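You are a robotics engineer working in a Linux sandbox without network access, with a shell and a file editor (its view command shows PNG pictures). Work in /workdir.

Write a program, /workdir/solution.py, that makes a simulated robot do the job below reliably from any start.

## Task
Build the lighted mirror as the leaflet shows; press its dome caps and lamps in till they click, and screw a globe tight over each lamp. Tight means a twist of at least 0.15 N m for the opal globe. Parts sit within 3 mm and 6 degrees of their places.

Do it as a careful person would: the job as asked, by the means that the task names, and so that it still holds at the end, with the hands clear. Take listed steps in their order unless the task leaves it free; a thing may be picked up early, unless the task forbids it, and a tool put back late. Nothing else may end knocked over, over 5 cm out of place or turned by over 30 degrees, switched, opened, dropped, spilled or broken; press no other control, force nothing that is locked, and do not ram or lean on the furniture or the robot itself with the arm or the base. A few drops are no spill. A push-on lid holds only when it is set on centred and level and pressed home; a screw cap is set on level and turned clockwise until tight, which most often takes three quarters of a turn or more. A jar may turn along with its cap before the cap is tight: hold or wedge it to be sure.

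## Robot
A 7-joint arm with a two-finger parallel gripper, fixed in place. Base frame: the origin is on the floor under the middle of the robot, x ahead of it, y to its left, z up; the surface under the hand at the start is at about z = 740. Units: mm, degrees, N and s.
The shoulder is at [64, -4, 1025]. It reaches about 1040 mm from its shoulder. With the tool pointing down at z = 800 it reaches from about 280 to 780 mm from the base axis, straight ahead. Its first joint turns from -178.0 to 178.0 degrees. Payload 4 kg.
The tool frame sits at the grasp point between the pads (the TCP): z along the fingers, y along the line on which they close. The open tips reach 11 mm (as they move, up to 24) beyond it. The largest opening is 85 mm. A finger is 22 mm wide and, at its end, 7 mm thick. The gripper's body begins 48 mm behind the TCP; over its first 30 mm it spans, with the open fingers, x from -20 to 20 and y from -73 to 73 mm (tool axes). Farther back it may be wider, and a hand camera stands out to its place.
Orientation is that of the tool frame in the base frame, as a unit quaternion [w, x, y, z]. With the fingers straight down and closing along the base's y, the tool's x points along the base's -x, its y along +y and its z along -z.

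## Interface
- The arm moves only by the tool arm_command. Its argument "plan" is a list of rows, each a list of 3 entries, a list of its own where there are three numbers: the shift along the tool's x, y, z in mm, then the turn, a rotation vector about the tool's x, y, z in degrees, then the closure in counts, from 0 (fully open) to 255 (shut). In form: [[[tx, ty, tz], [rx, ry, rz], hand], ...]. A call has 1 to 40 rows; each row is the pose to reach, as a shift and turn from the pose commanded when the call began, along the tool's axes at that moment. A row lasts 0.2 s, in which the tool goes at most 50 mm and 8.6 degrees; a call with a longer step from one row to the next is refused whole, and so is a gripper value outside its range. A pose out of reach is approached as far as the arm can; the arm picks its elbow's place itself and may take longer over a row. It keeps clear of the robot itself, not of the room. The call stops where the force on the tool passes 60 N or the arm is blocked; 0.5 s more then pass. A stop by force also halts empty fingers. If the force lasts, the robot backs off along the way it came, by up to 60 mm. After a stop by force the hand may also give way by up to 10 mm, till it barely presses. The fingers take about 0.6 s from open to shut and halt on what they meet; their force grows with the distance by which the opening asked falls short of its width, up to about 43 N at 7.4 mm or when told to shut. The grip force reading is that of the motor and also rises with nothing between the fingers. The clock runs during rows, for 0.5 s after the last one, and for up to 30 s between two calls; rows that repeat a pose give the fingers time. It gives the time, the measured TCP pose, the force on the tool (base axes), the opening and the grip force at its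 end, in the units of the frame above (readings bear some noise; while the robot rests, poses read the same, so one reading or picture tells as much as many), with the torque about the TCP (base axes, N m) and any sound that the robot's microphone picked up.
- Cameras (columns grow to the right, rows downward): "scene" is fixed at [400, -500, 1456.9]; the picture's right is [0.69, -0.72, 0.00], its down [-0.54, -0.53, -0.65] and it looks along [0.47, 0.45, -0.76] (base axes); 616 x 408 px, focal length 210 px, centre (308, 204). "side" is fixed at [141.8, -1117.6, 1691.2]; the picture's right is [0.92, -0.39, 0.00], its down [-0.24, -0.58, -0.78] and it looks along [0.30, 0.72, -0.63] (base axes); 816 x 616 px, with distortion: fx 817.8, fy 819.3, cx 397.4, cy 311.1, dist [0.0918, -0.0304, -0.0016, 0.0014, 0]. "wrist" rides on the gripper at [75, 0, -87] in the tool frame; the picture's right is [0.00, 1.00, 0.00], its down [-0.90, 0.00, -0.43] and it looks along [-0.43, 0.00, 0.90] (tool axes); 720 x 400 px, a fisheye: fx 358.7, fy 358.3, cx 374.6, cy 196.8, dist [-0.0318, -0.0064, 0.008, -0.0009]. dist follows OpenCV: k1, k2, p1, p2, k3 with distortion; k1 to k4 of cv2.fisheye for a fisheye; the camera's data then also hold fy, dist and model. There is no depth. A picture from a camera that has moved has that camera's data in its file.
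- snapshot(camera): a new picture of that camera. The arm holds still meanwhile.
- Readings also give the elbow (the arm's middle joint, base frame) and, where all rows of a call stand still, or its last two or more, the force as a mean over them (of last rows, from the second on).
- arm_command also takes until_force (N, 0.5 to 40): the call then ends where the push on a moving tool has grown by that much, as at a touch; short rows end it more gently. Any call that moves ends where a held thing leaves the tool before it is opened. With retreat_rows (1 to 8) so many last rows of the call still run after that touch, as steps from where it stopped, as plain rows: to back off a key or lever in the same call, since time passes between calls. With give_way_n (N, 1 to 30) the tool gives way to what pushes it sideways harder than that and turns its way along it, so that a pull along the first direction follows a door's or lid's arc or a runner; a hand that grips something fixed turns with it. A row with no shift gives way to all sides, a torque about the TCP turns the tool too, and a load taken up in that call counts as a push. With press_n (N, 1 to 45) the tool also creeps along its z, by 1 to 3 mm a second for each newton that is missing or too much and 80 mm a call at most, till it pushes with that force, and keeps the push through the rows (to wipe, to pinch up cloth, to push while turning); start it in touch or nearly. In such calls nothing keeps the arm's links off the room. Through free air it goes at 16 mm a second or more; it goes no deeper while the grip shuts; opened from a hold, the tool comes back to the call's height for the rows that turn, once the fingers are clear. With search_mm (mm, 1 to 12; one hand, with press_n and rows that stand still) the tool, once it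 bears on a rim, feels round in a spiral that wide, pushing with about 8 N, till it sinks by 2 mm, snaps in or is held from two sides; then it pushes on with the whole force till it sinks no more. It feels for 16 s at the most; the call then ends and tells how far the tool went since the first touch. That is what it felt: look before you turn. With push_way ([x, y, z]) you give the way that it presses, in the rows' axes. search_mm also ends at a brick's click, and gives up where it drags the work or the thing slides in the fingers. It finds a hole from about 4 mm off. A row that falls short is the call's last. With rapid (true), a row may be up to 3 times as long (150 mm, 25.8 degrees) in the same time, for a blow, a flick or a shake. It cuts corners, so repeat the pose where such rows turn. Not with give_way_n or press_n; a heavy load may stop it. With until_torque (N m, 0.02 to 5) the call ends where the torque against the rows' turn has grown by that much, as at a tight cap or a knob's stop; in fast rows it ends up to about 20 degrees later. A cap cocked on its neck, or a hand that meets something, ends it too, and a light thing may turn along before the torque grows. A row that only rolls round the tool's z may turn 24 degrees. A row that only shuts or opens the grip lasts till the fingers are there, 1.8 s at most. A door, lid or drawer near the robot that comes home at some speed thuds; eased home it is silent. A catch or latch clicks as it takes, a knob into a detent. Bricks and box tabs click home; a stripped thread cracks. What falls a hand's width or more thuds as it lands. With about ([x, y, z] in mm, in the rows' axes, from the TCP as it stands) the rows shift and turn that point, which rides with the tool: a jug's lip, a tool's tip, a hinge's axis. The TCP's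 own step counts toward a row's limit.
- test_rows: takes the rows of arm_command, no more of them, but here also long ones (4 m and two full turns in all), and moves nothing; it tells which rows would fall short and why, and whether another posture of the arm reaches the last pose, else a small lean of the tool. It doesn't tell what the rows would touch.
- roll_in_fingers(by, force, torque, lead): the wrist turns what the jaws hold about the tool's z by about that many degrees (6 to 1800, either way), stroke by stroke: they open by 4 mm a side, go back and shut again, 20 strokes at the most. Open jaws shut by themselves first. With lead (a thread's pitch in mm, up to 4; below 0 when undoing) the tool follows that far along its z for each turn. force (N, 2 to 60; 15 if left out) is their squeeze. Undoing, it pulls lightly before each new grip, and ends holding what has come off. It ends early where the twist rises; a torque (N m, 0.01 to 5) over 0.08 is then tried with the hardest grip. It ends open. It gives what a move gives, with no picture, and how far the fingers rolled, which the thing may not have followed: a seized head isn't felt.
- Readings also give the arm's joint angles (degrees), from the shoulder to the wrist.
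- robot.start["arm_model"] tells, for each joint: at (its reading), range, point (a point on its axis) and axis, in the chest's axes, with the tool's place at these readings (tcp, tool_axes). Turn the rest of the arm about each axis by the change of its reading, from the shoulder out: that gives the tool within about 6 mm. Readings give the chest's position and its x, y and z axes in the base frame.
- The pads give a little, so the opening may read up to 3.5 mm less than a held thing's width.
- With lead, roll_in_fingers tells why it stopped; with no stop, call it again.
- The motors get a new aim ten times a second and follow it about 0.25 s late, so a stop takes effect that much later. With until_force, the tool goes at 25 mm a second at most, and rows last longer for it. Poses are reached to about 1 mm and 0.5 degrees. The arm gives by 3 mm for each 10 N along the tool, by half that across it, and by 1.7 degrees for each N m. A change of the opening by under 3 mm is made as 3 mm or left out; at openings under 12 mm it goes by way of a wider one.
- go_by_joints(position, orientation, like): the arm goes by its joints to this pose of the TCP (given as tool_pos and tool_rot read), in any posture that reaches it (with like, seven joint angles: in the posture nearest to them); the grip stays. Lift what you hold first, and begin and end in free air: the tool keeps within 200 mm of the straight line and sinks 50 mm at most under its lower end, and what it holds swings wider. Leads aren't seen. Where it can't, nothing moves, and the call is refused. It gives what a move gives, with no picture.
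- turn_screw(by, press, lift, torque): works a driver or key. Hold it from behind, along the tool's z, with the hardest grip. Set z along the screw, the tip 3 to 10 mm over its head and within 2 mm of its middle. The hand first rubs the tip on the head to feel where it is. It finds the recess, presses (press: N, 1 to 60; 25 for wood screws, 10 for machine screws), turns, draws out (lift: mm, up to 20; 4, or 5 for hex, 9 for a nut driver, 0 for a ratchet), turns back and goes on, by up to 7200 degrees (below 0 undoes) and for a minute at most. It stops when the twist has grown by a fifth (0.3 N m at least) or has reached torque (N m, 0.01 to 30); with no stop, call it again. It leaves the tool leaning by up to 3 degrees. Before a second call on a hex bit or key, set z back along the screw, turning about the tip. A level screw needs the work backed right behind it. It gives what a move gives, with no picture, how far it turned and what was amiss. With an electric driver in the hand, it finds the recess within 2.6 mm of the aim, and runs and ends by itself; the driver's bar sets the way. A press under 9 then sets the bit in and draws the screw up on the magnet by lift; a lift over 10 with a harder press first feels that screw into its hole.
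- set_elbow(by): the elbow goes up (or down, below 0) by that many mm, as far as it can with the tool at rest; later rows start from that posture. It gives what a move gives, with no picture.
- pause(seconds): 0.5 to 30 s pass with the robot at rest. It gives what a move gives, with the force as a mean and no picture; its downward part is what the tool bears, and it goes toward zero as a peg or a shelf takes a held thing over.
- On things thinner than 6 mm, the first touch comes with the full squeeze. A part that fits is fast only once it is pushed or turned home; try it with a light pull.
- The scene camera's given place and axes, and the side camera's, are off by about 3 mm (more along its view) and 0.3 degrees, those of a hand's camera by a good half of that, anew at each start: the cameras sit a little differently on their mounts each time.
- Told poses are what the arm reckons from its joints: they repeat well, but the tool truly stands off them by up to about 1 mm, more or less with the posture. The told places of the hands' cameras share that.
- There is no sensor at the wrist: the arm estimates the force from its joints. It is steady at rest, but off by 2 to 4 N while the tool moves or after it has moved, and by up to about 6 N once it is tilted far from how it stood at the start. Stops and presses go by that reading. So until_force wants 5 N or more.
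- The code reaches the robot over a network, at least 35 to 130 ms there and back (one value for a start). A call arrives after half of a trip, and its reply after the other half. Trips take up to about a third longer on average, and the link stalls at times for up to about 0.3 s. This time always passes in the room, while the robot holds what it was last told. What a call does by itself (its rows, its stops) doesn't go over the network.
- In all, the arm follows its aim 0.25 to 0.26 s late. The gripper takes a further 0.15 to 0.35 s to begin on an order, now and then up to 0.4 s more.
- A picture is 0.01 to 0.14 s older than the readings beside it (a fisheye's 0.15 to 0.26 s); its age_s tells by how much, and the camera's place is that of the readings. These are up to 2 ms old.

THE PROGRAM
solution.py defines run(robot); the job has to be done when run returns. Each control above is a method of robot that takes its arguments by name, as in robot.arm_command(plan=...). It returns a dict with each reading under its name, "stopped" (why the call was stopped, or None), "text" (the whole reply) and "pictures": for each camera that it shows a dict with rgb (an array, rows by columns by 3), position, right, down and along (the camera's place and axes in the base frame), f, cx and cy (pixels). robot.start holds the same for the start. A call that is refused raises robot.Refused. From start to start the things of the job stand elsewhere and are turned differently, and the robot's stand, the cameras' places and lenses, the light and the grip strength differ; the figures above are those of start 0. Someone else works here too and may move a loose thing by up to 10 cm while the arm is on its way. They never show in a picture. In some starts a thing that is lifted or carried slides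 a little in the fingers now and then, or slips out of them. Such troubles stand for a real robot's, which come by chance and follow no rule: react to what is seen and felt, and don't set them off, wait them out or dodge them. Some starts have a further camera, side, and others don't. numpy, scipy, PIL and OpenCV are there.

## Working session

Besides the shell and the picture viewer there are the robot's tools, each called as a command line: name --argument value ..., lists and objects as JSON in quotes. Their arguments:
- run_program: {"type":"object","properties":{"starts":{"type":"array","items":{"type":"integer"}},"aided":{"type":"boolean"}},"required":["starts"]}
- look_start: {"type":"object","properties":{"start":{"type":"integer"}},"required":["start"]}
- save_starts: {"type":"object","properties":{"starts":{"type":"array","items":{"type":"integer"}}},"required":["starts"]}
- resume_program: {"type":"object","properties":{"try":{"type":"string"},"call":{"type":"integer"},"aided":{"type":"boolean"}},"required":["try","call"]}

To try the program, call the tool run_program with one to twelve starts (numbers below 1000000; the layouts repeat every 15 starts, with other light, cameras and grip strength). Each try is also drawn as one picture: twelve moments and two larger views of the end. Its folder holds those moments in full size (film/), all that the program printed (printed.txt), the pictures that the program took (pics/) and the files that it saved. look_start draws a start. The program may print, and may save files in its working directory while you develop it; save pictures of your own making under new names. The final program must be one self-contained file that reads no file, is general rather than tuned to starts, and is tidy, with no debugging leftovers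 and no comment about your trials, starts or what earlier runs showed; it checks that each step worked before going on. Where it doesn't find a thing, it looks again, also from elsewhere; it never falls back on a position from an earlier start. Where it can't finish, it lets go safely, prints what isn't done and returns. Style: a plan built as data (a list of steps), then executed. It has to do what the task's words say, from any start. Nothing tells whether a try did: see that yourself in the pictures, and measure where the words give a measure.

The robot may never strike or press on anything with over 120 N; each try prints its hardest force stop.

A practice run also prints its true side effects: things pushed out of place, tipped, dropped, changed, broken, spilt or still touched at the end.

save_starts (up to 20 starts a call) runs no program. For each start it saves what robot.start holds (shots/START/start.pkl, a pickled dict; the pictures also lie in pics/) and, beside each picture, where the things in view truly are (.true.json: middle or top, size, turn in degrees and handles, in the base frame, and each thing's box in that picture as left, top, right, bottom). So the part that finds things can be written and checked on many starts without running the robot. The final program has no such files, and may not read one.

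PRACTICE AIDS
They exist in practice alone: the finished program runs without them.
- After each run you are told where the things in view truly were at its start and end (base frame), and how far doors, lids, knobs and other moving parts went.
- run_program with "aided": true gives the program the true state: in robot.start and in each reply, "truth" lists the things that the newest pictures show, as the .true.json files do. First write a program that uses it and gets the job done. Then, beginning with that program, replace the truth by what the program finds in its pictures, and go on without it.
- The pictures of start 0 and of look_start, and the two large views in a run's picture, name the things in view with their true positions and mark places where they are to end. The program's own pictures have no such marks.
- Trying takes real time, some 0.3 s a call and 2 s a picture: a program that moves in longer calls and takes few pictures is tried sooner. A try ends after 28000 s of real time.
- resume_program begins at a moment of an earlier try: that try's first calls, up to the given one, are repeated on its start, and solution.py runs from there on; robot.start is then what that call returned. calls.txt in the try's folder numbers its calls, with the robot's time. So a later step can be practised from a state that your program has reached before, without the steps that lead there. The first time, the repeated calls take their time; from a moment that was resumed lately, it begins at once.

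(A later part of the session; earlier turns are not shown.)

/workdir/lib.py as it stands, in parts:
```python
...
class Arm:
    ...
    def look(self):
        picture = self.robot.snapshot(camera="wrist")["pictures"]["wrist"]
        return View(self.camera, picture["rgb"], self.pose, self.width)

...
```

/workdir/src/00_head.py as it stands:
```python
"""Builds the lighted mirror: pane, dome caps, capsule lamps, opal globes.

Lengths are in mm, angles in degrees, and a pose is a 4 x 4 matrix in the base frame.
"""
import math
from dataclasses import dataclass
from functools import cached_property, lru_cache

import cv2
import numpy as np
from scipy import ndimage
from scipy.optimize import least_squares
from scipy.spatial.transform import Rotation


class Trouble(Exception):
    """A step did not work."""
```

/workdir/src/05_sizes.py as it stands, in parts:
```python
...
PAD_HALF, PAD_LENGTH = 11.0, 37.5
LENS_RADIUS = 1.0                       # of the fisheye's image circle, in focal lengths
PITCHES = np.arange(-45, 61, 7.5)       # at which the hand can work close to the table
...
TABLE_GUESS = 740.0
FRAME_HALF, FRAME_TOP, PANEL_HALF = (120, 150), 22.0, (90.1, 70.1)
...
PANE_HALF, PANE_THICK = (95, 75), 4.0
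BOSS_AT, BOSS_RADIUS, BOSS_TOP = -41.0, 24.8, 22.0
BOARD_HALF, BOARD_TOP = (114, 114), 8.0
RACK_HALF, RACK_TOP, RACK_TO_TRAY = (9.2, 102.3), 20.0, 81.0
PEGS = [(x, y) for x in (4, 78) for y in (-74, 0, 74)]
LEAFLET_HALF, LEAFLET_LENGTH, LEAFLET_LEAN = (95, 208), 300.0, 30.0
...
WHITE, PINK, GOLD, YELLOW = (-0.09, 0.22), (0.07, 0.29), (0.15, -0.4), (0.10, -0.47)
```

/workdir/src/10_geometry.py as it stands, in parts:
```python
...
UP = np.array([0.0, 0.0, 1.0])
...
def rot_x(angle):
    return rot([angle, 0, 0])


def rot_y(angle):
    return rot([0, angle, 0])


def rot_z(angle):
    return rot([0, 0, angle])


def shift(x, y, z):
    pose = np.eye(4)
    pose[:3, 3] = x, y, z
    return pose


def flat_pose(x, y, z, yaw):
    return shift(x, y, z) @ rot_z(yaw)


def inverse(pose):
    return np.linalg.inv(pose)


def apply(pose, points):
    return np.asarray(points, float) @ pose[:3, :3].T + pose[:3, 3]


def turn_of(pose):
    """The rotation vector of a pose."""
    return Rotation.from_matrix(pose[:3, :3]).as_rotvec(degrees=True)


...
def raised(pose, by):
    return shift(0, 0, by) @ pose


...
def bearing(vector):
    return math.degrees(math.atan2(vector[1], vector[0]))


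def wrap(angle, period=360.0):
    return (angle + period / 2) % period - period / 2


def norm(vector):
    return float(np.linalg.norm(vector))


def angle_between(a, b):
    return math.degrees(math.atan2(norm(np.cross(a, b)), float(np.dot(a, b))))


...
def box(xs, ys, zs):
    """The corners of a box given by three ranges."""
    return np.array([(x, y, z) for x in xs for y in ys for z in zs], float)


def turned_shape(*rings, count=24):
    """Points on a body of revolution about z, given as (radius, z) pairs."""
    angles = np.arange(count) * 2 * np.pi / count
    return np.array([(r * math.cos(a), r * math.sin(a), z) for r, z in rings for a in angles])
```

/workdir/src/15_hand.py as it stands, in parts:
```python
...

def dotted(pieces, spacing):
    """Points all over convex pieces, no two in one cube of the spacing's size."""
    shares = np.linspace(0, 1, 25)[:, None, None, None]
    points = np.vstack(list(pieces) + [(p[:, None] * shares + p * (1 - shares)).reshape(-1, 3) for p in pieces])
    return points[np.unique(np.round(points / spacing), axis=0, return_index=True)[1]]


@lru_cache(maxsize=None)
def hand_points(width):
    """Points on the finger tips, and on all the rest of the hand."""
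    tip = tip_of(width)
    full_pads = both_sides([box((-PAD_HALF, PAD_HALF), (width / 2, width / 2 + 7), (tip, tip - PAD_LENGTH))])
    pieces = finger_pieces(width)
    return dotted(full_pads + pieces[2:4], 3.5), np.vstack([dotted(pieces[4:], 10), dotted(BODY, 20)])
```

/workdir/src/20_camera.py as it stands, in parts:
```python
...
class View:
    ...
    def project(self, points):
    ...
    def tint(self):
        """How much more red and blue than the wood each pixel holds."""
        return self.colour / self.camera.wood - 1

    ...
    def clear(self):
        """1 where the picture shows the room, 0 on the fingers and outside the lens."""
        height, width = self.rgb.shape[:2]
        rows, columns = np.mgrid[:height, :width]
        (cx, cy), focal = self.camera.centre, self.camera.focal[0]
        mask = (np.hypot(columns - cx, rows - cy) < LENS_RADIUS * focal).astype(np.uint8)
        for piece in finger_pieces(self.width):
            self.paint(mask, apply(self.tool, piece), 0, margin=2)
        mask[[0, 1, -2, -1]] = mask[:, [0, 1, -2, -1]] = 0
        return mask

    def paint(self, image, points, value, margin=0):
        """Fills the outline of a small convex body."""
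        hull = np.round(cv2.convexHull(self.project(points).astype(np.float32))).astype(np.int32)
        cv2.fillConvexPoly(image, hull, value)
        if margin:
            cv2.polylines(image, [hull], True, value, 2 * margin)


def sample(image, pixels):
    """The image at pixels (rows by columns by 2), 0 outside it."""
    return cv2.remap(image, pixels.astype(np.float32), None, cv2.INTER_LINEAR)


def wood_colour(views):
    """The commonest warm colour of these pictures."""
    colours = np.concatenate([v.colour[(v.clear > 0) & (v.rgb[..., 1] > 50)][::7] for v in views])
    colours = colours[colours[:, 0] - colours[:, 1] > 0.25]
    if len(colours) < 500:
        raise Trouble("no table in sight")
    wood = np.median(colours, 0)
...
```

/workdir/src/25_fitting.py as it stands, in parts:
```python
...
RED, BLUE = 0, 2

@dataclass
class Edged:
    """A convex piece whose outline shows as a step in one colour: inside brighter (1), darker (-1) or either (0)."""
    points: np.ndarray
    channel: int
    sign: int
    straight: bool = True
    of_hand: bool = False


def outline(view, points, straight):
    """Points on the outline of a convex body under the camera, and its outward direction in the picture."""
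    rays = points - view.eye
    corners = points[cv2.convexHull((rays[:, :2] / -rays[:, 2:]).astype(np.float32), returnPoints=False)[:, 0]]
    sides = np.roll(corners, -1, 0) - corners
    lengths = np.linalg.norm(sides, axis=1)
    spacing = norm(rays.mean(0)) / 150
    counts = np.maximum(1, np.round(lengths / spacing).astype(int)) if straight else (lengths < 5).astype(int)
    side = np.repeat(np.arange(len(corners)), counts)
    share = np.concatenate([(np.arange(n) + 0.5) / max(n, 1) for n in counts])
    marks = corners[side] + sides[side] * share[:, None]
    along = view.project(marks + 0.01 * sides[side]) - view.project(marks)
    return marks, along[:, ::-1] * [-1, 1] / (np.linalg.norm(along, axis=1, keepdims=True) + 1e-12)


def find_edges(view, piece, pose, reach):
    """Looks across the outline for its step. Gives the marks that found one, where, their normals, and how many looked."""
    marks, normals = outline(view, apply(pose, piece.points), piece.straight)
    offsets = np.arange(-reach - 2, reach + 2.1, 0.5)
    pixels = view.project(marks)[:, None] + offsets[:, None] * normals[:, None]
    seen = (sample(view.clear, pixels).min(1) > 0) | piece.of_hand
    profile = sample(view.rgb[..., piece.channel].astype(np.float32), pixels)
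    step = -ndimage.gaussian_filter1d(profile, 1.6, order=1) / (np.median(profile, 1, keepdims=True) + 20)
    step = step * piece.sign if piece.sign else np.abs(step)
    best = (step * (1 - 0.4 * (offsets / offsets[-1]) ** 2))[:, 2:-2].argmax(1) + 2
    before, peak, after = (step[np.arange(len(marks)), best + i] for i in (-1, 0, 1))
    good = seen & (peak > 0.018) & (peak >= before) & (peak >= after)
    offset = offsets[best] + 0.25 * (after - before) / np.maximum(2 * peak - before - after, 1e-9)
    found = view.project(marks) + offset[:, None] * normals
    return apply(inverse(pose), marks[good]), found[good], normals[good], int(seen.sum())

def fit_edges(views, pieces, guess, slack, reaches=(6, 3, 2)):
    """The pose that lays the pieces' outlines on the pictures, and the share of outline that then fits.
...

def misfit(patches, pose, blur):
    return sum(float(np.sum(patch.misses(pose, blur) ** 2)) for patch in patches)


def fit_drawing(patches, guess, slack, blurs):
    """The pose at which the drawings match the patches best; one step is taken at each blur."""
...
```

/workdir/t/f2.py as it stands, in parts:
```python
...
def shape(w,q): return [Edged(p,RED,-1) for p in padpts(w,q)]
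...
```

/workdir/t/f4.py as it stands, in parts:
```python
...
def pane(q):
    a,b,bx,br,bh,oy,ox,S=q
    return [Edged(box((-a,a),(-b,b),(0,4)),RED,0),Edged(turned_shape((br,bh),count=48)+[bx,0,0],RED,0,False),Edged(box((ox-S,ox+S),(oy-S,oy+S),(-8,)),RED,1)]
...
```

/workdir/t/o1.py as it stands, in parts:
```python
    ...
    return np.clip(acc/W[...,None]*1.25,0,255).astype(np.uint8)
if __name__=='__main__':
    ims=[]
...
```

View /workdir/v/a.png

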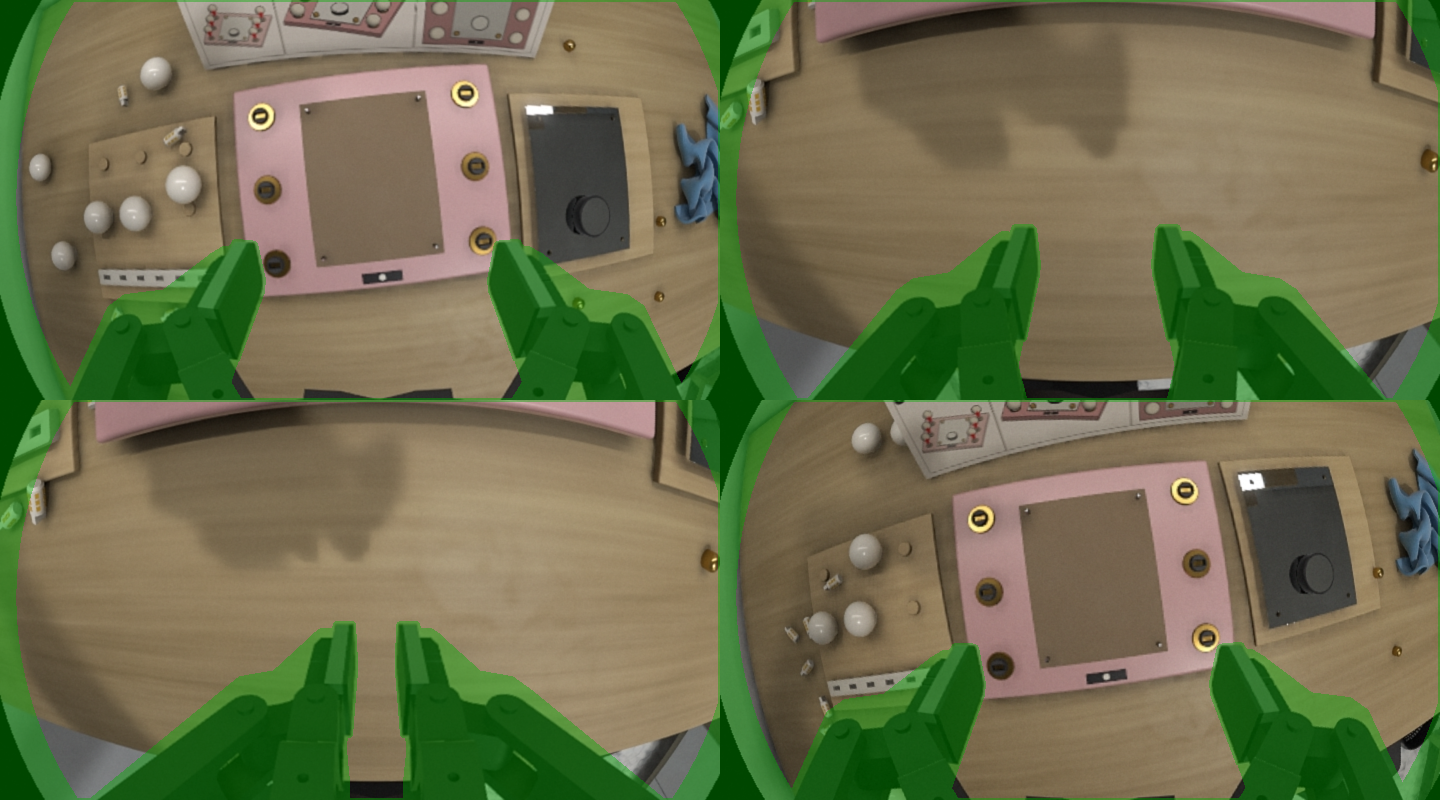

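View /workdir/v/b.png

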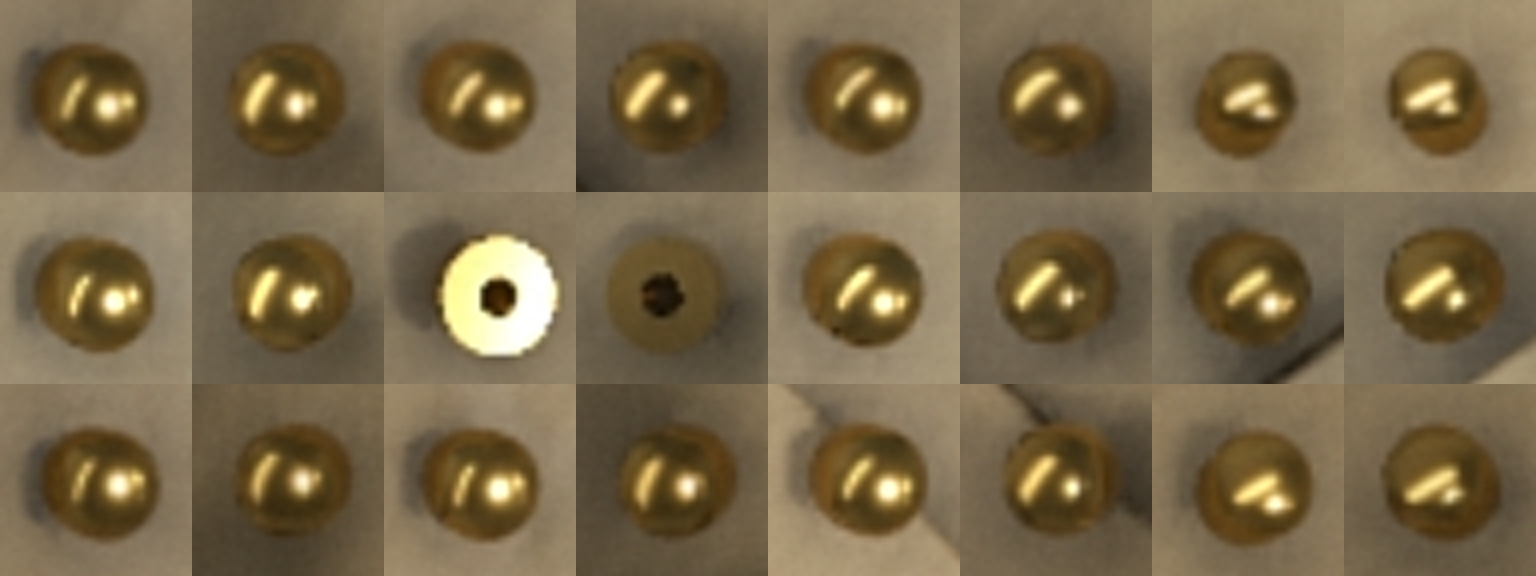

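```bash
cd /workdir; python3 - <<'P'
import re
s=open('src/20_camera.py').read()
s=s.replace("""        mask = (np.hypot(columns - cx, rows - cy) < LENS_RADIUS * focal).astype(np.uint8)
""","""        mask = ((np.hypot(columns - cx, rows - cy) < LENS_RADIUS * focal) & (rows < cy + PALM_ROW * focal))
        mask = mask.astype(np.uint8)
""")
s=s.replace('''        """Fills the outline of a small convex body."""''','''        """Fills the outline of a convex body."""''')
s=s.replace('''            cv2.polylines(image, [hull], True, value, 2 * margin)
''','''            cv2.polylines(image, [hull], True, value, 2 * margin)

    def without(self, bodies):
        """This view with the outlines of convex bodies left out."""
        view = copy.copy(self)
        view.tint, view.clear = self.tint, self.clear.copy()
        for body in bodies:
            self.paint(view.clear, body, 0, margin=2)
        return view

    def at(self, image, points):
        """What an image of this view's size holds where the points appear."""
        return sample(image, self.project(points)[None])[0]
''')
open('src/20_camera.py','w').write(s)
s=open('src/05_sizes.py').read()
s=s.replace("LENS_RADIUS = 1.0                       # of the fisheye's image circle, in focal lengths","LENS_RADIUS, PALM_ROW = 1.0, 0.47       # where the fisheye's picture ends, in focal lengths from its centre")
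open('src/05_sizes.py','w').write(s)
s=open('src/00_head.py').read()
s=s.replace("import math\n","import copy\nimport itertools\nimport math\n")
open('src/00_head.py','w').write(s)
s=open('src/10_geometry.py').read()
s+='''

def slab(half, *zs):
    return box((-half[0], half[0]), (-half[1], half[1]), zs)


def dotted(pieces, spacing):
    """Points all over convex pieces, no two in one cube of the spacing's size."""
    shares = np.linspace(0, 1, 25)[:, None, None, None]
    points = np.vstack(list(pieces) + [(p[:, None] * shares + p * (1 - shares)).reshape(-1, 3) for p in pieces])
    return points[np.unique(np.round(points / spacing), axis=0, return_index=True)[1]]
'''
open('src/10_geometry.py','w').write(s)
s=open('src/15_hand.py').read()
s=s[:s.index('def dotted')]+s[s.index('@lru_cache'):]
open('src/15_hand.py','w').write(s)
s=open('src/25_fitting.py').read()
s=s[:s.index('@dataclass\nclass Painted')]+'''@dataclass
class Painted:
    """A small thing as it looks: convex pieces in one tint, with flat marks (corners, normal) in yellow."""
    pieces: list
    tint: tuple
    marks: list = ()
    shiny: bool = False


class Patch:
    """The piece of a picture round a point, to be compared with drawings of a small thing."""

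    FINE = 4

    def __init__(self, view, shape, point, radius):
        self.view, self.shape = view, shape
        half = math.ceil(radius * view.camera.focal[0] / norm(point - view.eye))
        self.size = 2 * half
        self.corner = np.round(view.project(point)) - half
        pixels = np.dstack(np.meshgrid(np.arange(self.size), np.arange(self.size))) + self.corner
        self.clear = sample(view.clear, pixels)[..., None].astype(np.float32)
        self.tint = sample(view.tint, pixels)
        if shape.shiny:
            self.tint[(sample(view.rgb[..., RED], pixels) > 225) | (self.tint[..., 1] < shape.tint[1])] = shape.tint
        # What is unlike the wood may be another thing, so leaving it uncovered costs only so much.
        strength = np.linalg.norm(self.tint, axis=-1, keepdims=True)
        self.behind = self.tint * np.maximum(1 - 0.15 / (strength + 1e-6), 0)

    def draw(self, pose):
        """How much of each pixel the thing covers, and how much its marks do."""
        def fill(points, value):
            pixels = ((self.view.project(apply(pose, points)) - self.corner + 0.5) * self.FINE - 0.5) * 16
            cv2.fillConvexPoly(canvas, cv2.convexHull(np.round(pixels).astype(np.int32)), value, shift=4)

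        canvas = np.zeros((self.size * self.FINE, self.size * self.FINE, 2), np.uint8)
        eye = apply(inverse(pose), self.view.eye)
        for piece in self.shape.pieces:
            fill(piece, (255, 0))
        for corners, normal in self.shape.marks:
            if np.dot(eye - corners[0], normal) > 0:
                fill(corners, (255, 255))
        cover = cv2.resize(canvas, (self.size, self.size), interpolation=cv2.INTER_AREA).astype(np.float32) / 255
        cover = cv2.GaussianBlur(cover, (0, 0), 0.9)
        return cover[..., :1], cover[..., 1:]

    def surroundings(self, pose):
        """The tint behind the thing, carried in from just outside its outline."""
        hidden = ndimage.binary_dilation(self.draw(pose)[0][..., 0] > 0.3, iterations=4) | (self.clear[..., 0] == 0)
        nearest = ndimage.distance_transform_edt(hidden, return_distances=False, return_indices=True)
        return self.tint[nearest[0], nearest[1]]

    def misses(self, pose, blur):
        cover, marks = self.draw(pose)
        drawn = (1 - cover) * self.behind + (cover - marks) * np.float32(self.shape.tint) + marks * np.float32(YELLOW)
        return cv2.GaussianBlur((drawn - self.tint) * self.clear, (0, 0), blur).ravel()

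    def likeness(self, pose):
        """The share of the drawing that the picture bears out, less the share of its border that looks the same."""
        cover, clear = self.draw(pose)[0][..., 0], self.clear[..., 0] > 0
        inside = clear & (cover > 0.8)
        border = clear & (cover < 0.02) & ndimage.binary_dilation(cover > 0.02, iterations=3)
        limit = 0.07 + 0.25 * abs(self.shape.tint[1])
        fits = np.linalg.norm(self.misses(pose, 0.7).reshape(self.size, self.size, 2), axis=-1) < limit
        same = np.linalg.norm(self.tint - self.shape.tint, axis=-1) < limit
        return (fits & inside).sum() / max(inside.sum(), 40) - 0.6 * (same & border).sum() / max(border.sum(), 1)


'''+s[s.index('def misfit'):]
open('src/25_fitting.py','w').write(s)
P
cat > src/30_things.py <<'E'
# ---------------------------------------------------------------- the things of the job

FRAME_BODY = Edged(np.vstack([slab(np.subtract(FRAME_HALF, inset), z) for inset, z in
                              ((4, 0), (1.2, 1.2), (0, 4), (0, 18), (1.2, 20.8), (4, FRAME_TOP))]), BLUE, 1)
FRAME_PANEL = Edged(slab(PANEL_HALF, FRAME_TOP), BLUE, -1)
FRAME_RINGS = [Edged(turned_shape((16.1, FRAME_TOP), (16.1, 24.2), (8, SOCKET_TOP), count=48) + (*at, 0), BLUE, -1,
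                     straight=False) for at in SOCKETS]
PANE_GLASS = Edged(slab(PANE_HALF, 0, PANE_THICK), RED, 0)
PANE_BOSS = turned_shape((BOSS_RADIUS, 0), (BOSS_RADIUS, BOSS_TOP)) + (BOSS_AT, 0, 0)
BOARD_EDGE = Edged(slab(BOARD_HALF, BOARD_TOP), RED, 1)
RACK_BODY = Edged(slab(RACK_HALF, BOARD_TOP, RACK_TOP), BLUE, 1)


@dataclass(eq=False)
class Kind:
    """A kind of small part. Its axes: z from the middle of its foot toward its top."""
    name: str
    look: Painted
    middle: float       # height of its middle over the foot
    radius: float       # of a ball round the middle that holds it
    contacts: np.ndarray  # where pads can bear on it from the side
    rests: tuple        # tilts at which it lies still, the handiest first
    pitches: tuple      # range of the hand's pitch in which it can be put in
    spins: int          # in how many ways round it goes in
    entry: float        # how far above its seat it first meets the pin or socket
    hover: float        # how far above its seat it is clear to move sideways

    @cached_property
    def points(self):
        return np.vstack(self.look.pieces)

    def lying(self, centre, heading, tilt):
        """The pose with the middle at centre and the top leaning away from heading."""
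        return flat_pose(*centre, heading) @ rot_y(-tilt) @ shift(0, 0, -self.middle)


def on_axis(low, high):
    return np.array([(0, 0, z) for z in np.linspace(low, high, 17)])


CAP = Kind("dome cap",
           Painted([turned_shape((7.9, 0), (7.9, 5), (7.5, 9), (6, 11.5), (3.5, 13.2), (1, 14))], GOLD, shiny=True),
           middle=7.0, radius=11.0, contacts=on_axis(1, 9), rests=(0, 90, 180), pitches=(-16, 16), spins=24,
           entry=8.0, hover=22.0)
LAMP = Kind("capsule lamp",
            Painted([turned_shape((7.12, 10), (7.12, 29.6), (5, 31.7)), box((-6.05, 6.05), (-2.7, 2.7), (0, 10))], WHITE,
                    [(apply(rot_z(a), box((7.12,), (-1.63, 1.63), (z - 1.86, z + 1.86))), rot_z(a)[:3, 0])
                     for a in range(0, 360, 60) for z in (14.6, 20.1, 25.6)]),
            middle=17.0, radius=18.0, contacts=on_axis(12, 29), rests=(90,), pitches=(-46, 61), spins=2,
            entry=8.0, hover=24.0)
GLOBE = Kind("opal globe",
             Painted([turned_shape(*[(21.5 * math.sin(a), 24.5 + 21.5 * math.cos(a))
                                     for a in np.radians(np.arange(0, 141, 10))], count=36),
                      turned_shape((12.5, 0), (12.5, 9))], WHITE),
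             middle=24.5, radius=27.5, contacts=box((-5, 0, 5), (-5, 0, 5), (18.5, 24.5, 30.5)), rests=(0, 67),
             pitches=(-3, 3), spins=24, entry=7.0, hover=42.0)


@dataclass(eq=False)
class Part:
    kind: Kind
    pose: np.ndarray
    likeness: float = 1.0

    @property
    def centre(self):
        return apply(self.pose, (0, 0, self.kind.middle))

    @property
    def points(self):
        return apply(self.pose, self.kind.points)

    @property
    def tilt(self):
        return angle_between(self.pose[:3, 2], UP)


def hole_evidence(views, pose):
    """Over 0 where a cap's dark hole shows at the foot of this pose, below 0 where it should and doesn't."""
    evidence = 0
    for view in views:
        if angle_between(view.eye - pose[:3, 3], -pose[:3, 2]) < 60:
            hole, face = (view.at(view.rgb[..., RED], apply(pose, turned_shape((r, 0)))) for r in (1.0, 5.3))
            evidence += 1 if np.median(hole) < 0.65 * np.percentile(face, 30) else -1
    return np.sign(evidence)


def refine(kind, views, pose, slack):
    """Fits a part whose pose is nearly known. slack is along and about the part's own axes."""
    patches = [Patch(view, kind.look, Part(kind, pose).centre, kind.radius + 9) for view in views]
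    pose = fit_drawing(patches, pose, slack, (3, 2, 1.2))
    likeness = max(patch.likeness(pose) for patch in patches)
    for patch in patches:
        patch.behind = patch.surroundings(pose)
    return Part(kind, fit_drawing(patches, pose, slack, (1.2, 0.8, 0.8)), likeness)


def measure(kind, views, centre):
    """Finds how a part lies near centre by trying the ways in which it can."""
    patches = [Patch(view, kind.look, centre, kind.radius + 10) for view in views]

    def best(poses, count, blur):
        return sorted(poses, key=lambda pose: misfit(patches, pose, blur))[:count]

    def slack(pose):
        lies = abs(pose[2, 2]) < 0.9
        return np.array([6, 6, 6, 20 * lies, 20 * lies, 30 * (kind is LAMP)])

    def cost(pose):
        bias = 0.3 ** hole_evidence(views, pose) if kind is CAP else 1
        return misfit(patches, pose, 0.7) * bias * (1 if pose[2, 2] > 0.9 else 1.15)

    poses = []
    for tilt in kind.rests:
        if kind is GLOBE and poses:
            centre = Part(kind, poses[0]).centre
        guesses = [kind.lying(centre, heading, tilt) for heading in (range(0, 360, 20) if tilt % 180 else [0])]
        poses += [fit_drawing(patches, pose, slack(pose), (4, 4, 3, 2, 1.5))
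                  for pose in best(guesses, 3, 1.5 if poses else 4)]
    if kind is LAMP:
        poses = best([pose @ flip @ rot_z(roll) for pose in poses for roll in range(0, 180, 15)
                      for flip in (np.eye(4), shift(0, 0, 41) @ rot_x(180))], 4, 1.5)
    pose = min((fit_drawing(patches, pose, slack(pose), (2, 1.2, 0.7, 0.7)) for pose in poses), key=cost)
    return Part(kind, pose, float(np.mean([patch.likeness(pose) for patch in patches])))
E
cat > src/35_table.py <<'E'
# ---------------------------------------------------------------- the table seen from above

def nearness(tints, tint, radius):
    """1 where tints are this tint, falling to 0 beyond radius."""
    return np.clip(1.5 - np.linalg.norm(tints - np.float32(tint), axis=-1) / radius, 0, 1)


def disc(radius):
    return (np.hypot(*np.mgrid[-radius:radius + 1, -radius:radius + 1]) <= radius + 0.3).astype(np.uint8)


class Chart:
    """A grid laid on the table."""

    def __init__(self, origin, xs, ys, cell):
        self.origin, self.low, self.cell = origin, np.array([xs[0], ys[0]]), cell
        self.to_local = inverse(origin)
        self.level = origin[2, 3]
        xy = np.dstack(np.meshgrid(np.arange(*xs, cell), np.arange(*ys, cell), indexing="ij"))
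        self.shape = xy.shape[:2]
        self.ground = apply(origin, np.dstack([xy, np.zeros(self.shape)]))

    def cells(self, points):
        return (apply(self.to_local, points)[..., :2] - self.low) / self.cell

    def at(self, layer, points):
        cells = np.clip(np.rint(self.cells(points)).astype(int), 0, np.subtract(self.shape, 1))
        return layer[cells[..., 0], cells[..., 1]]

    def footprint(self, points, margin=0):
        mask = np.zeros(self.shape, np.uint8)
        corners = np.round(self.cells(points)[:, ::-1] * 16).astype(np.int32)
        cv2.fillConvexPoly(mask, cv2.convexHull(corners), 1, shift=4)
        return (cv2.dilate(mask, disc(round(margin / self.cell))) if margin else mask) > 0

    def mosaic(self, views, heights):
        """The tint at these heights over each cell, mostly from the steepest views, and where any view shows it."""
        points = self.ground + UP * np.asarray(heights)[..., None]
        total, weights = 0, 0
        for view in views:
            pixels, rays = view.project(points), view.eye - points
            weight = np.maximum(rays[..., 2] / np.linalg.norm(rays, axis=-1), 0) ** 12 * sample(view.clear, pixels)
            total, weights = total + sample(view.tint, pixels) * weight[..., None], weights + weight
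        return (total / (weights[..., None] + 1e-12)).astype(np.float32), weights > 1e-5

    def find_box(self, layer, half, yaws, band=20, rim=10):
        """The box that layer fills best along its edge and least just outside it: its pose and a score up to 1."""
        reach = math.ceil((math.hypot(*half) + rim) / self.cell)
        x, y = np.mgrid[-reach:reach + 1, -reach:reach + 1] * self.cell
        found = []
        for yaw in yaws:
            cos, sin = math.cos(math.radians(yaw)), math.sin(math.radians(yaw))
            out = np.maximum(np.abs(x * cos + y * sin) - half[0], np.abs(y * cos - x * sin) - half[1])
            inner, outer = (out < 0) & (out > -band), (out > 0) & (out < rim)
            score = cv2.filter2D(layer.astype(np.float32), -1, inner / inner.sum() - outer / outer.sum(),
                                 borderType=cv2.BORDER_CONSTANT)
            found.append((float(score.max()), yaw, np.unravel_index(score.argmax(), self.shape)))
        score, yaw, cell = max(found)
        return flat_pose(*self.ground[cell], bearing(self.origin[:3, 0]) + yaw), score

    def blobs(self, layer, radius, count):
        """The places where layer best shows a lone spot of this radius."""
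        inner = cv2.GaussianBlur(layer.astype(np.float32), (0, 0), 0.6 * radius / self.cell)
        score = inner - 0.7 * cv2.GaussianBlur(inner, (0, 0), 1.5 * radius / self.cell)
        peaks = np.argwhere((score >= cv2.dilate(score, disc(round(radius / self.cell)))) & (score > 0.17))
        return sorted(map(tuple, peaks), key=lambda cell: -score[cell])[:count]


def levelled(pose, z=None):
    return flat_pose(*pose[:2, 3], pose[2, 3] if z is None else z, bearing(pose[:3, 0]))


def nearest_views(views, point, count):
    return sorted((v for v in views if v.at(v.clear, [point])[0]), key=lambda v: norm(v.eye - point))[:count]


def spot_frame(views, shoulder):
    """Roughly where the frame lies, with x away from the robot; None if the pictures do not show it."""
    chart = Chart(shift(0, 0, TABLE_GUESS), (-100, 1100), (-900, 900), 4.0)
    tints, _ = chart.mosaic(views, FRAME_TOP)
    pose, score = chart.find_box(nearness(tints, PINK, 0.12), FRAME_HALF, range(-90, 90, 3), band=25, rim=14)
    if score < 0.45:
        return None
    return pose if np.dot(pose[:3, 0], pose[:3, 3] - shoulder) > 0 else pose @ rot_z(180)


class Table:
    """What is where on the table."""

    def __init__(self, frame):
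        self.chart = Chart(levelled(frame), (-420, 480), (-740, 740), 2.0)
        self.frame = frame
        self.pane = self.board = self.rack = self.leaflet = None
        self.pane_home = False
        self.loose, self.seated = [], {}
        self.clutter = np.zeros(self.chart.shape, np.float32)

    # -- heights

    def heap(self, bodies):
        """A chart of the heights of convex bodies, each taken as high as its top."""
        heights = np.zeros(self.chart.shape, np.float32)
        for body in bodies:
            covered = self.chart.footprint(body)
            heights[covered] = np.maximum(heights[covered], body[:, 2].max() - self.chart.level)
        return heights

    def flat_things(self):
        things = [(self.frame, slab(FRAME_HALF, FRAME_TOP)), (self.pane, PANE_GLASS.points),
                  (self.board, BOARD_EDGE.points), (self.rack, BOARD_EDGE.points + (RACK_TO_TRAY, 0, 0))]
        return [apply(pose, points) for pose, points in things if pose is not None]

    def fittings(self):
        things = [(self.pane, PANE_BOSS), (self.rack, RACK_BODY.points),
                  (self.frame, box((-118, -102), (-24, 24), (40,)))]
        things += [(self.frame, turned_shape((radius, top)) + (*at, 0))
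                   for at in SOCKETS for radius, top in ((16.1, 24.2), (9.5, SOCKET_TOP))]
        things += [(self.rack, turned_shape((8.5, 14.5)) + (RACK_TO_TRAY + x, y, 0)) for x, y in PEGS]
        return [apply(pose, points) for pose, points in things if pose is not None]

    def floor(self):
        return self.heap(self.flat_things())

    def seated_parts(self):
        return [Part(kind, self.frame @ pose) for (kind, _), pose in self.seated.items()]

    def relief(self, but=None):
        """The heights of everything but one part. Parts count as higher, so that no finger is planned onto one."""
        parts = [part.points + 8 * UP for part in self.loose + self.seated_parts() if part is not but]
        return Relief(self.chart, np.maximum(self.heap(self.flat_things() + self.fittings() + parts), self.clutter))

    def leaflet_sheet(self):
        """Points on the sheet that leans back from the front of the leaflet's stand."""
        if self.leaflet is None:
            return []
        sheet = box((0,), np.linspace(-1, 1, 9) * LEAFLET_HALF[1], np.linspace(0, LEAFLET_LENGTH, 9))
        return [apply(self.leaflet @ shift(-LEAFLET_HALF[0], 0, 0) @ rot_y(LEAFLET_LEAN), sheet)]

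    # -- reading the pictures

    def fit_frame(self, views, slack=(5, 5, 3, 0.4, 0.4, 2), reaches=(8, 4, 2, 2), held=()):
        """The frame's pose in these pictures, and the share of its outline that fits."""
        covers = [part.points for part in self.seated_parts()] + list(held)
        pieces = [FRAME_BODY] + FRAME_RINGS + ([] if self.pane_home else [FRAME_PANEL])
        return fit_edges([view.without(covers) for view in views], pieces, self.frame, np.array(slack), reaches)

    def read(self, views, wanted):
        """Finds everything anew in pictures of the whole table; wanted tells how many parts of each kind lie loose."""
        chart = self.chart
        low, seen = chart.mosaic(views, 0)
        high, _ = chart.mosaic(views, 20)
        wood = nearness(low, (0, 0), 0.1) * seen
        top = self.find_top(wood)
        self.read_frame(views, high)
        free = top & ~chart.footprint(apply(self.frame, slab(FRAME_HALF, 0)), 2)
        if self.leaflet is None:
            pose, score = chart.find_box((1 - wood) * free, (50, LEAFLET_HALF[1]), np.arange(-12, 12.1, 1), band=50)
            self.leaflet = pose @ shift(LEAFLET_HALF[0] - 50, 0, 0) if score > 0.3 else None
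        views = [view.without(self.leaflet_sheet()) for view in views]
        stand = self.leaflet_heights()
        self.read_pane_and_rack(views, high, top & (stand == 0))
        floor = self.floor()
        near, seen = chart.mosaic(views, floor + 7)
        cloth = cv2.morphologyEx((top & (near[..., 0] < -0.27)).astype(np.uint8), cv2.MORPH_OPEN, disc(2)) > 0
        walls = ~(top | self.before(top))
        self.clutter = np.maximum.reduce([stand, 45.0 * cloth, 600.0 * walls]).astype(np.float32)
        self.loose = []
        free = top & seen & (self.clutter == 0) & (cv2.dilate(self.heap(self.fittings()), disc(1)) == 0)
        self.read_parts(views, wanted, floor, free, near)
        for part in self.loose:
            free &= ~chart.footprint(part.points, 10)
        odd = free & (cv2.dilate(floor, disc(4)) < 12) & (nearness(near, (0, 0), 0.16) < 0.3)
        odd = cv2.morphologyEx(odd.astype(np.uint8), cv2.MORPH_OPEN, disc(2))
        self.clutter = np.maximum(self.clutter, odd * (floor + 22))

    @staticmethod
    def find_top(wood):
        labels, _ = ndimage.label(cv2.morphologyEx((wood > 0.5).astype(np.uint8), cv2.MORPH_OPEN, disc(4)))
        sizes = np.bincount(labels.ravel())
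        cells = np.argwhere((labels > 0) & (sizes[labels] > 0.15 * sizes[1:].max()))
        return cv2.fillConvexPoly(np.zeros(wood.shape, np.uint8), cv2.convexHull(cells[:, ::-1].copy()), 1) > 0

    @staticmethod
    def before(top):
        """The cells between the table's top and the robot."""
        return np.maximum.accumulate(top[::-1], axis=0)[::-1]

    def leaflet_heights(self):
        if self.leaflet is None:
            return np.zeros(self.chart.shape)
        x, y, _ = np.moveaxis(apply(inverse(self.leaflet), self.chart.ground), -1, 0)
        lean = math.radians(LEAFLET_LEAN)
        heights = np.clip((x + LEAFLET_HALF[0]) / math.tan(lean) + 5, 5, LEAFLET_LENGTH * math.cos(lean) + 5)
        return heights * ((np.abs(x) < LEAFLET_HALF[0] + 2) & (np.abs(y) < LEAFLET_HALF[1]))

    def read_frame(self, views, tints):
        rough, score = self.chart.find_box(nearness(tints, PINK, 0.12), FRAME_HALF, range(-40, 41, 2), band=25)
        if score < 0.4:
            raise Trouble("the frame is not in sight")
        near = nearest_views(views, rough[:3, 3], 3)
        switch = box((-110,), (-16, -12, 12, 16), (FRAME_TOP,))
        self.frame = min((rough, rough @ rot_z(180)),
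                         key=lambda pose: np.mean([v.at(v.rgb[..., RED], apply(pose, switch)) for v in near]))
        self.frame = levelled(self.fit_frame(near)[0])
        if self.pane_home:
            self.pane = self.frame @ shift(0, 0, FRAME_TOP)

    def read_pane_and_rack(self, views, tints, region):
        chart = self.chart
        if not self.pane_home:
            grey = (1 - nearness(tints, (0, 0), 0.11)) * (1 - nearness(tints, PINK, 0.07)) * (tints[..., 0] > -0.27)
            rough, score = chart.find_box(grey * region, PANE_HALF, range(-90, 90, 3), band=40)
            if score < 0.4:
                raise Trouble("the pane is not in sight")
            self.pane = self.fit_pane(nearest_views(views, rough[:3, 3], 3), raised(rough, 16), (8, 8, 8, 1, 1, 3))[0]
        if self.board is None:
            near = nearest_views(views, self.pane[:3, 3], 2)
            guesses = [levelled(self.pane, chart.level) @ shift(x, y, 0) for x in (-16, 0, 16) for y in range(-48, 49, 16)]
            pose, fit = max((fit_edges(near, [BOARD_EDGE], guess, np.array([9, 9, 0.3, 0.05, 0.05, 3]), (9, 4, 2))
                             for guess in guesses), key=lambda result: result[1])
            self.board = levelled(pose, chart.level) if fit > 0.3 else None
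        rough, score = chart.find_box(nearness(tints, WHITE, 0.13) * region, RACK_HALF, np.arange(-30, 31, 2.0))
        if score > 0.35:
            pose, _ = fit_edges(nearest_views(views, rough[:3, 3], 3),
                                [RACK_BODY, Edged(BOARD_EDGE.points + (RACK_TO_TRAY, 0, 0), RED, 1)], rough,
                                np.array([4, 4, 0.5, 0.05, 0.05, 2]), (5, 3, 2))
            self.rack = levelled(pose, chart.level)

    @staticmethod
    def fit_pane(views, guess, slack, reaches=(9, 5, 3, 2)):
        return fit_edges(views, [PANE_GLASS], guess, np.array(slack), reaches)

    def read_parts(self, views, wanted, floor, free, near):
        """Tries the spots in each kind's colour, big parts first, and keeps those that look like that kind."""
        chart, relief = self.chart, self.relief()
        for part in self.seated_parts():
            free = free & ~chart.footprint(part.points, 6)
        white, gold = nearness(near, WHITE, 0.12), np.clip(-near[..., 1] / 0.3, 0, 1)
        layers = [(GLOBE, nearness(chart.mosaic(views, floor + 24)[0], WHITE, 0.12), 24, 20),
                  (LAMP, np.maximum(white, gold * cv2.dilate(white, disc(2))), 7, 10), (CAP, gold, 7, 8)]
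        for kind, layer, height, radius in layers:
            found = []
            for cell in chart.blobs(layer * free, radius, wanted[kind] + 3 if wanted[kind] else 0):
                centre = chart.ground[cell] + UP * (floor[cell] + height)
                near_views = nearest_views([v for v in views if relief.shows(v.eye, centre)], centre, 3)
                if near_views:
                    found.append(measure(kind, near_views, centre))
            for part in sorted(found, key=lambda part: -part.likeness):
                if part.likeness > 0.3 and all(norm(part.centre - other.centre) > 0.6 * (kind.radius + other.kind.radius)
                                               for other in self.loose):
                    self.loose.append(part)
                    free = free & ~chart.footprint(part.points, 4)
            relief = self.relief()


class Relief:
    """The heights of things on the table, to keep the hand clear of them."""

    def __init__(self, chart, heights):
        self.chart, self.heights = chart, heights + np.float32(chart.level)
        self.grown = {0: self.heights}

    def at(self, points, margin=0):
        """The height of the highest thing within margin of each point."""
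        cells = round(margin / self.chart.cell)
        if cells not in self.grown:
            self.grown[cells] = cv2.dilate(self.heights, disc(cells))
        return self.chart.at(self.grown[cells], points)

    def shows(self, eye, point):
        """Whether nothing stands between the eye and a small thing."""
        ray = point + (eye - point) * np.linspace(0.03, 1, 80)[:, None]
        return bool(np.all(ray[:, 2] > self.at(ray) - 3))

    def lack(self, poses, points, margin):
        """By how much each pose would have to rise for these points of it to clear everything."""
        placed = np.einsum("nij,kj->nki", poses[:, :3, :3], points) + poses[:, None, :3, 3]
        return (self.at(placed, margin) - placed[..., 2]).max(1)

    def hand_lack(self, poses, width, margin):
        tips, rest = hand_points(round(width))
        return np.maximum(self.lack(poses, tips, margin), self.lack(poses, rest, margin + 5) + 6)
E
cat > t/m3.py <<'E'
from t.data import *
import time
def chart_image(T,views):
    ch=T.chart; P=ch.ground+UP*(T.floor()+5)[...,None]; acc=0;W=1e-9
    for v in views:
        px=v.project(P); d=v.eye-P; w=np.maximum(d[...,2]/np.linalg.norm(d,axis=2),0)**20*sample(v.clear,px)
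        acc=acc+sample(v.rgb,px)*w[...,None]; W=W+w
    im=np.clip(acc/W[...,None]*1.3,0,255).astype(np.uint8); h=T.relief().heights-ch.level
    im=cv2.resize(im,None,fx=2,fy=2,interpolation=cv2.INTER_CUBIC); H=cv2.resize(h,None,fx=2,fy=2,interpolation=cv2.INTER_NEAREST)
    e=(cv2.dilate(H,np.ones((2,2)))-H)>5; im[e]=(255,0,0)
    im=np.ascontiguousarray(im[::-1,::-1])
    for p in T.loose:
        c=ch.cells(p.centre)*2; cv2.putText(im,'%s %.2f t%d'%(p.kind.name.split()[1][0],p.likeness,p.tilt),(int(im.shape[1]-c[1])+10,int(im.shape[0]-c[0])),0,.45,(0,255,0))
    return im
def read(d):
    import os
    vs=views(d,'survey')[:9]; t=time.time()
    F=spot_frame(views(d,'first')[:1] or vs[:3],np.array([60,0,1025])); T=Table(F); T.read(vs,{CAP:4,LAMP:6,GLOBE:6}); 
    return T,vs,time.time()-t
if __name__=='__main__':
    ims=[]
    for d in sys.argv[1:]:
        T,vs,t=read('runs/'+d); print(d,'%.1f s'%t,[sum(p.kind is k for p in T.loose) for k in(CAP,LAMP,GLOBE)]); I=inverse(T.frame)
        for n in('pane','board','rack','leaflet'):
            p=getattr(T,n); print('  ',n,None if p is None else ((I@p)[:3,3].round(1),turn_of(I@p).round(1)),end='')
        print(); truth=[t for v in vs for t in v.truth or []]
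        if truth:
          for p in T.loose:
            t=min(truth,key=lambda t:norm(t['centre']-p.centre)); 
            print('  ',p.kind.name[-5:],apply(I,p.centre).round(),'%.2f tilt %d'%(p.likeness,p.tilt),(p.centre-t['centre']).round(1) if norm(p.centre-t['centre'])<15 else '',t['tilt'], round(wrap(bearing(-p.pose[:3,2])-t['yaw'])) if p.kind is LAMP else '')
        ims.append(chart_image(T,vs))
    sheet(ims,1,'v/a.png')
E
./mk.sh; python3 -m t.m3 008_start14 008_start5
```

```text
008_start14 16.7 s [4, 6, 9]
   pane (array([  12.8, -267.3,   16. ]), array([-0.8, -0. ,  3.1]))   board (array([  14.2, -292.6,   -0.7]), array([0. , 0. , 3.2]))   rack (array([417.3, 329.9,  -0.7]), array([0. , 0. , 4.2]))   leaflet (array([263.7, -16.6,  -0.7]), array([0. , 0. , 4.3]))
   globe [ 73. 273.  33.] 1.00 tilt 0  0 
   globe [-12. 366.  34.] 1.00 tilt 0 [ 0.8 -0.6  3.9] 0 
   globe [ -8. 293.  35.] 1.00 tilt 0 [ 0.6 -0.2  4.6] 0 
   globe [237. 281.  26.] 1.00 tilt 0 [ 1.1 -1.   3.3] 0 
   globe [-260.  318.   25.] 0.99 tilt 0  90 
   globe [220. 210.  46.] 0.53 tilt 0  67 
   globe [ -59. -236.   39.] 0.49 tilt 0  0 
   globe [  69. -224.   61.] 0.45 tilt 0  0 
   globe [  78. -314.   34.] 0.42 tilt 0  0 
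    lamp [ 104. -203.   26.] 0.51 tilt 123  0 -94
    lamp [-96. 193.   0.] 0.49 tilt 129  0 125
    lamp [-105.  280.    7.] 0.48 tilt 120  0 105
    lamp [-90. 373.   1.] 0.47 tilt 142  90 122
    lamp [-105.  311.    5.] 0.46 tilt 128  0 106
    lamp [ -77. -280.   23.] 0.36 tilt 142  0 84
   e cap [ 273. -317.    6.] 0.88 tilt 0 [ 0.6 -1.3 -0.2] 0 
   e cap [-168. -456.    7.] 0.86 tilt 0 [ 0.3 -0.4  0.8] 0 
   e cap [-271. -329.    7.] 0.82 tilt 0 [ 0.6 -0.3  1.1] 0 
   e cap [ -41. -408.   15.] 0.82 tilt 0 [ 0.2 -0.6  0.4] 0 
008_start5 17.3 s [4, 7, 9]
   pane (array([ -30. , -261.7,   16.6]), array([-0. ,  0.2, -1.3]))   board (array([ -30.9, -286.8,   -0. ]), array([ 0. ,  0. , -1.3]))   rack (array([416.6, 311.2,  -0. ]), array([ 0. ,  0. , -1.3]))   leaflet (array([242.1, -22.2,  -0. ]), array([ 0. ,  0. , -4.3]))
   globe [ 86. 533.  26.] 1.00 tilt 62 [-1.1  1.   4.7] 67 
   globe [-57. 480.  28.] 1.00 tilt 52  0 
   globe [170. 263.  27.] 1.00 tilt 0  90 
   globe [ -7. 371.  35.] 1.00 tilt 0 [-0.2  0.4  3.8] 0 
   globe [ 18. 217.  35.] 1.00 tilt 0 [0.4 0.4 4.5] 0 
   globe [ -9. 297.  35.] 1.00 tilt 0 [-0.3  1.1  3.5] 0 
   globe [408. 617.  37.] 0.60 tilt 0  67 
   globe [-100. -303.   28.] 0.48 tilt 0  0 
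   globe [ -95. -223.   42.] 0.47 tilt 0  0 
    lamp [-86. 206.   1.] 0.50 tilt 130  90 -111
    lamp [-101.  386.    6.] 0.49 tilt 140  90 -172
    lamp [  41. -194.   14.] 0.48 tilt 152  0 -21
    lamp [-82. 306.   5.] 0.47 tilt 129  90 92
    lamp [-117. -189.   19.] 0.42 tilt 126  0 156
    lamp [ -58. -328.   24.] 0.41 tilt 114  0 176
    lamp [-122. -268.   19.] 0.33 tilt 129  0 -178
   e cap [-222. -421.    7.] 0.83 tilt 0 [ 1.2  0.9 -0.5] 0 
   e cap [-190. -253.    8.] 0.80 tilt 0 [1.4 0.8 0.7] 0 
   e cap [-104. -420.    7.] 0.80 tilt 0 [ 1.4  0.  -0.3] 0 
   e cap [ 154. -286.    8.] 0.74 tilt 0 [1.6 0.8 0.8] 0 
```

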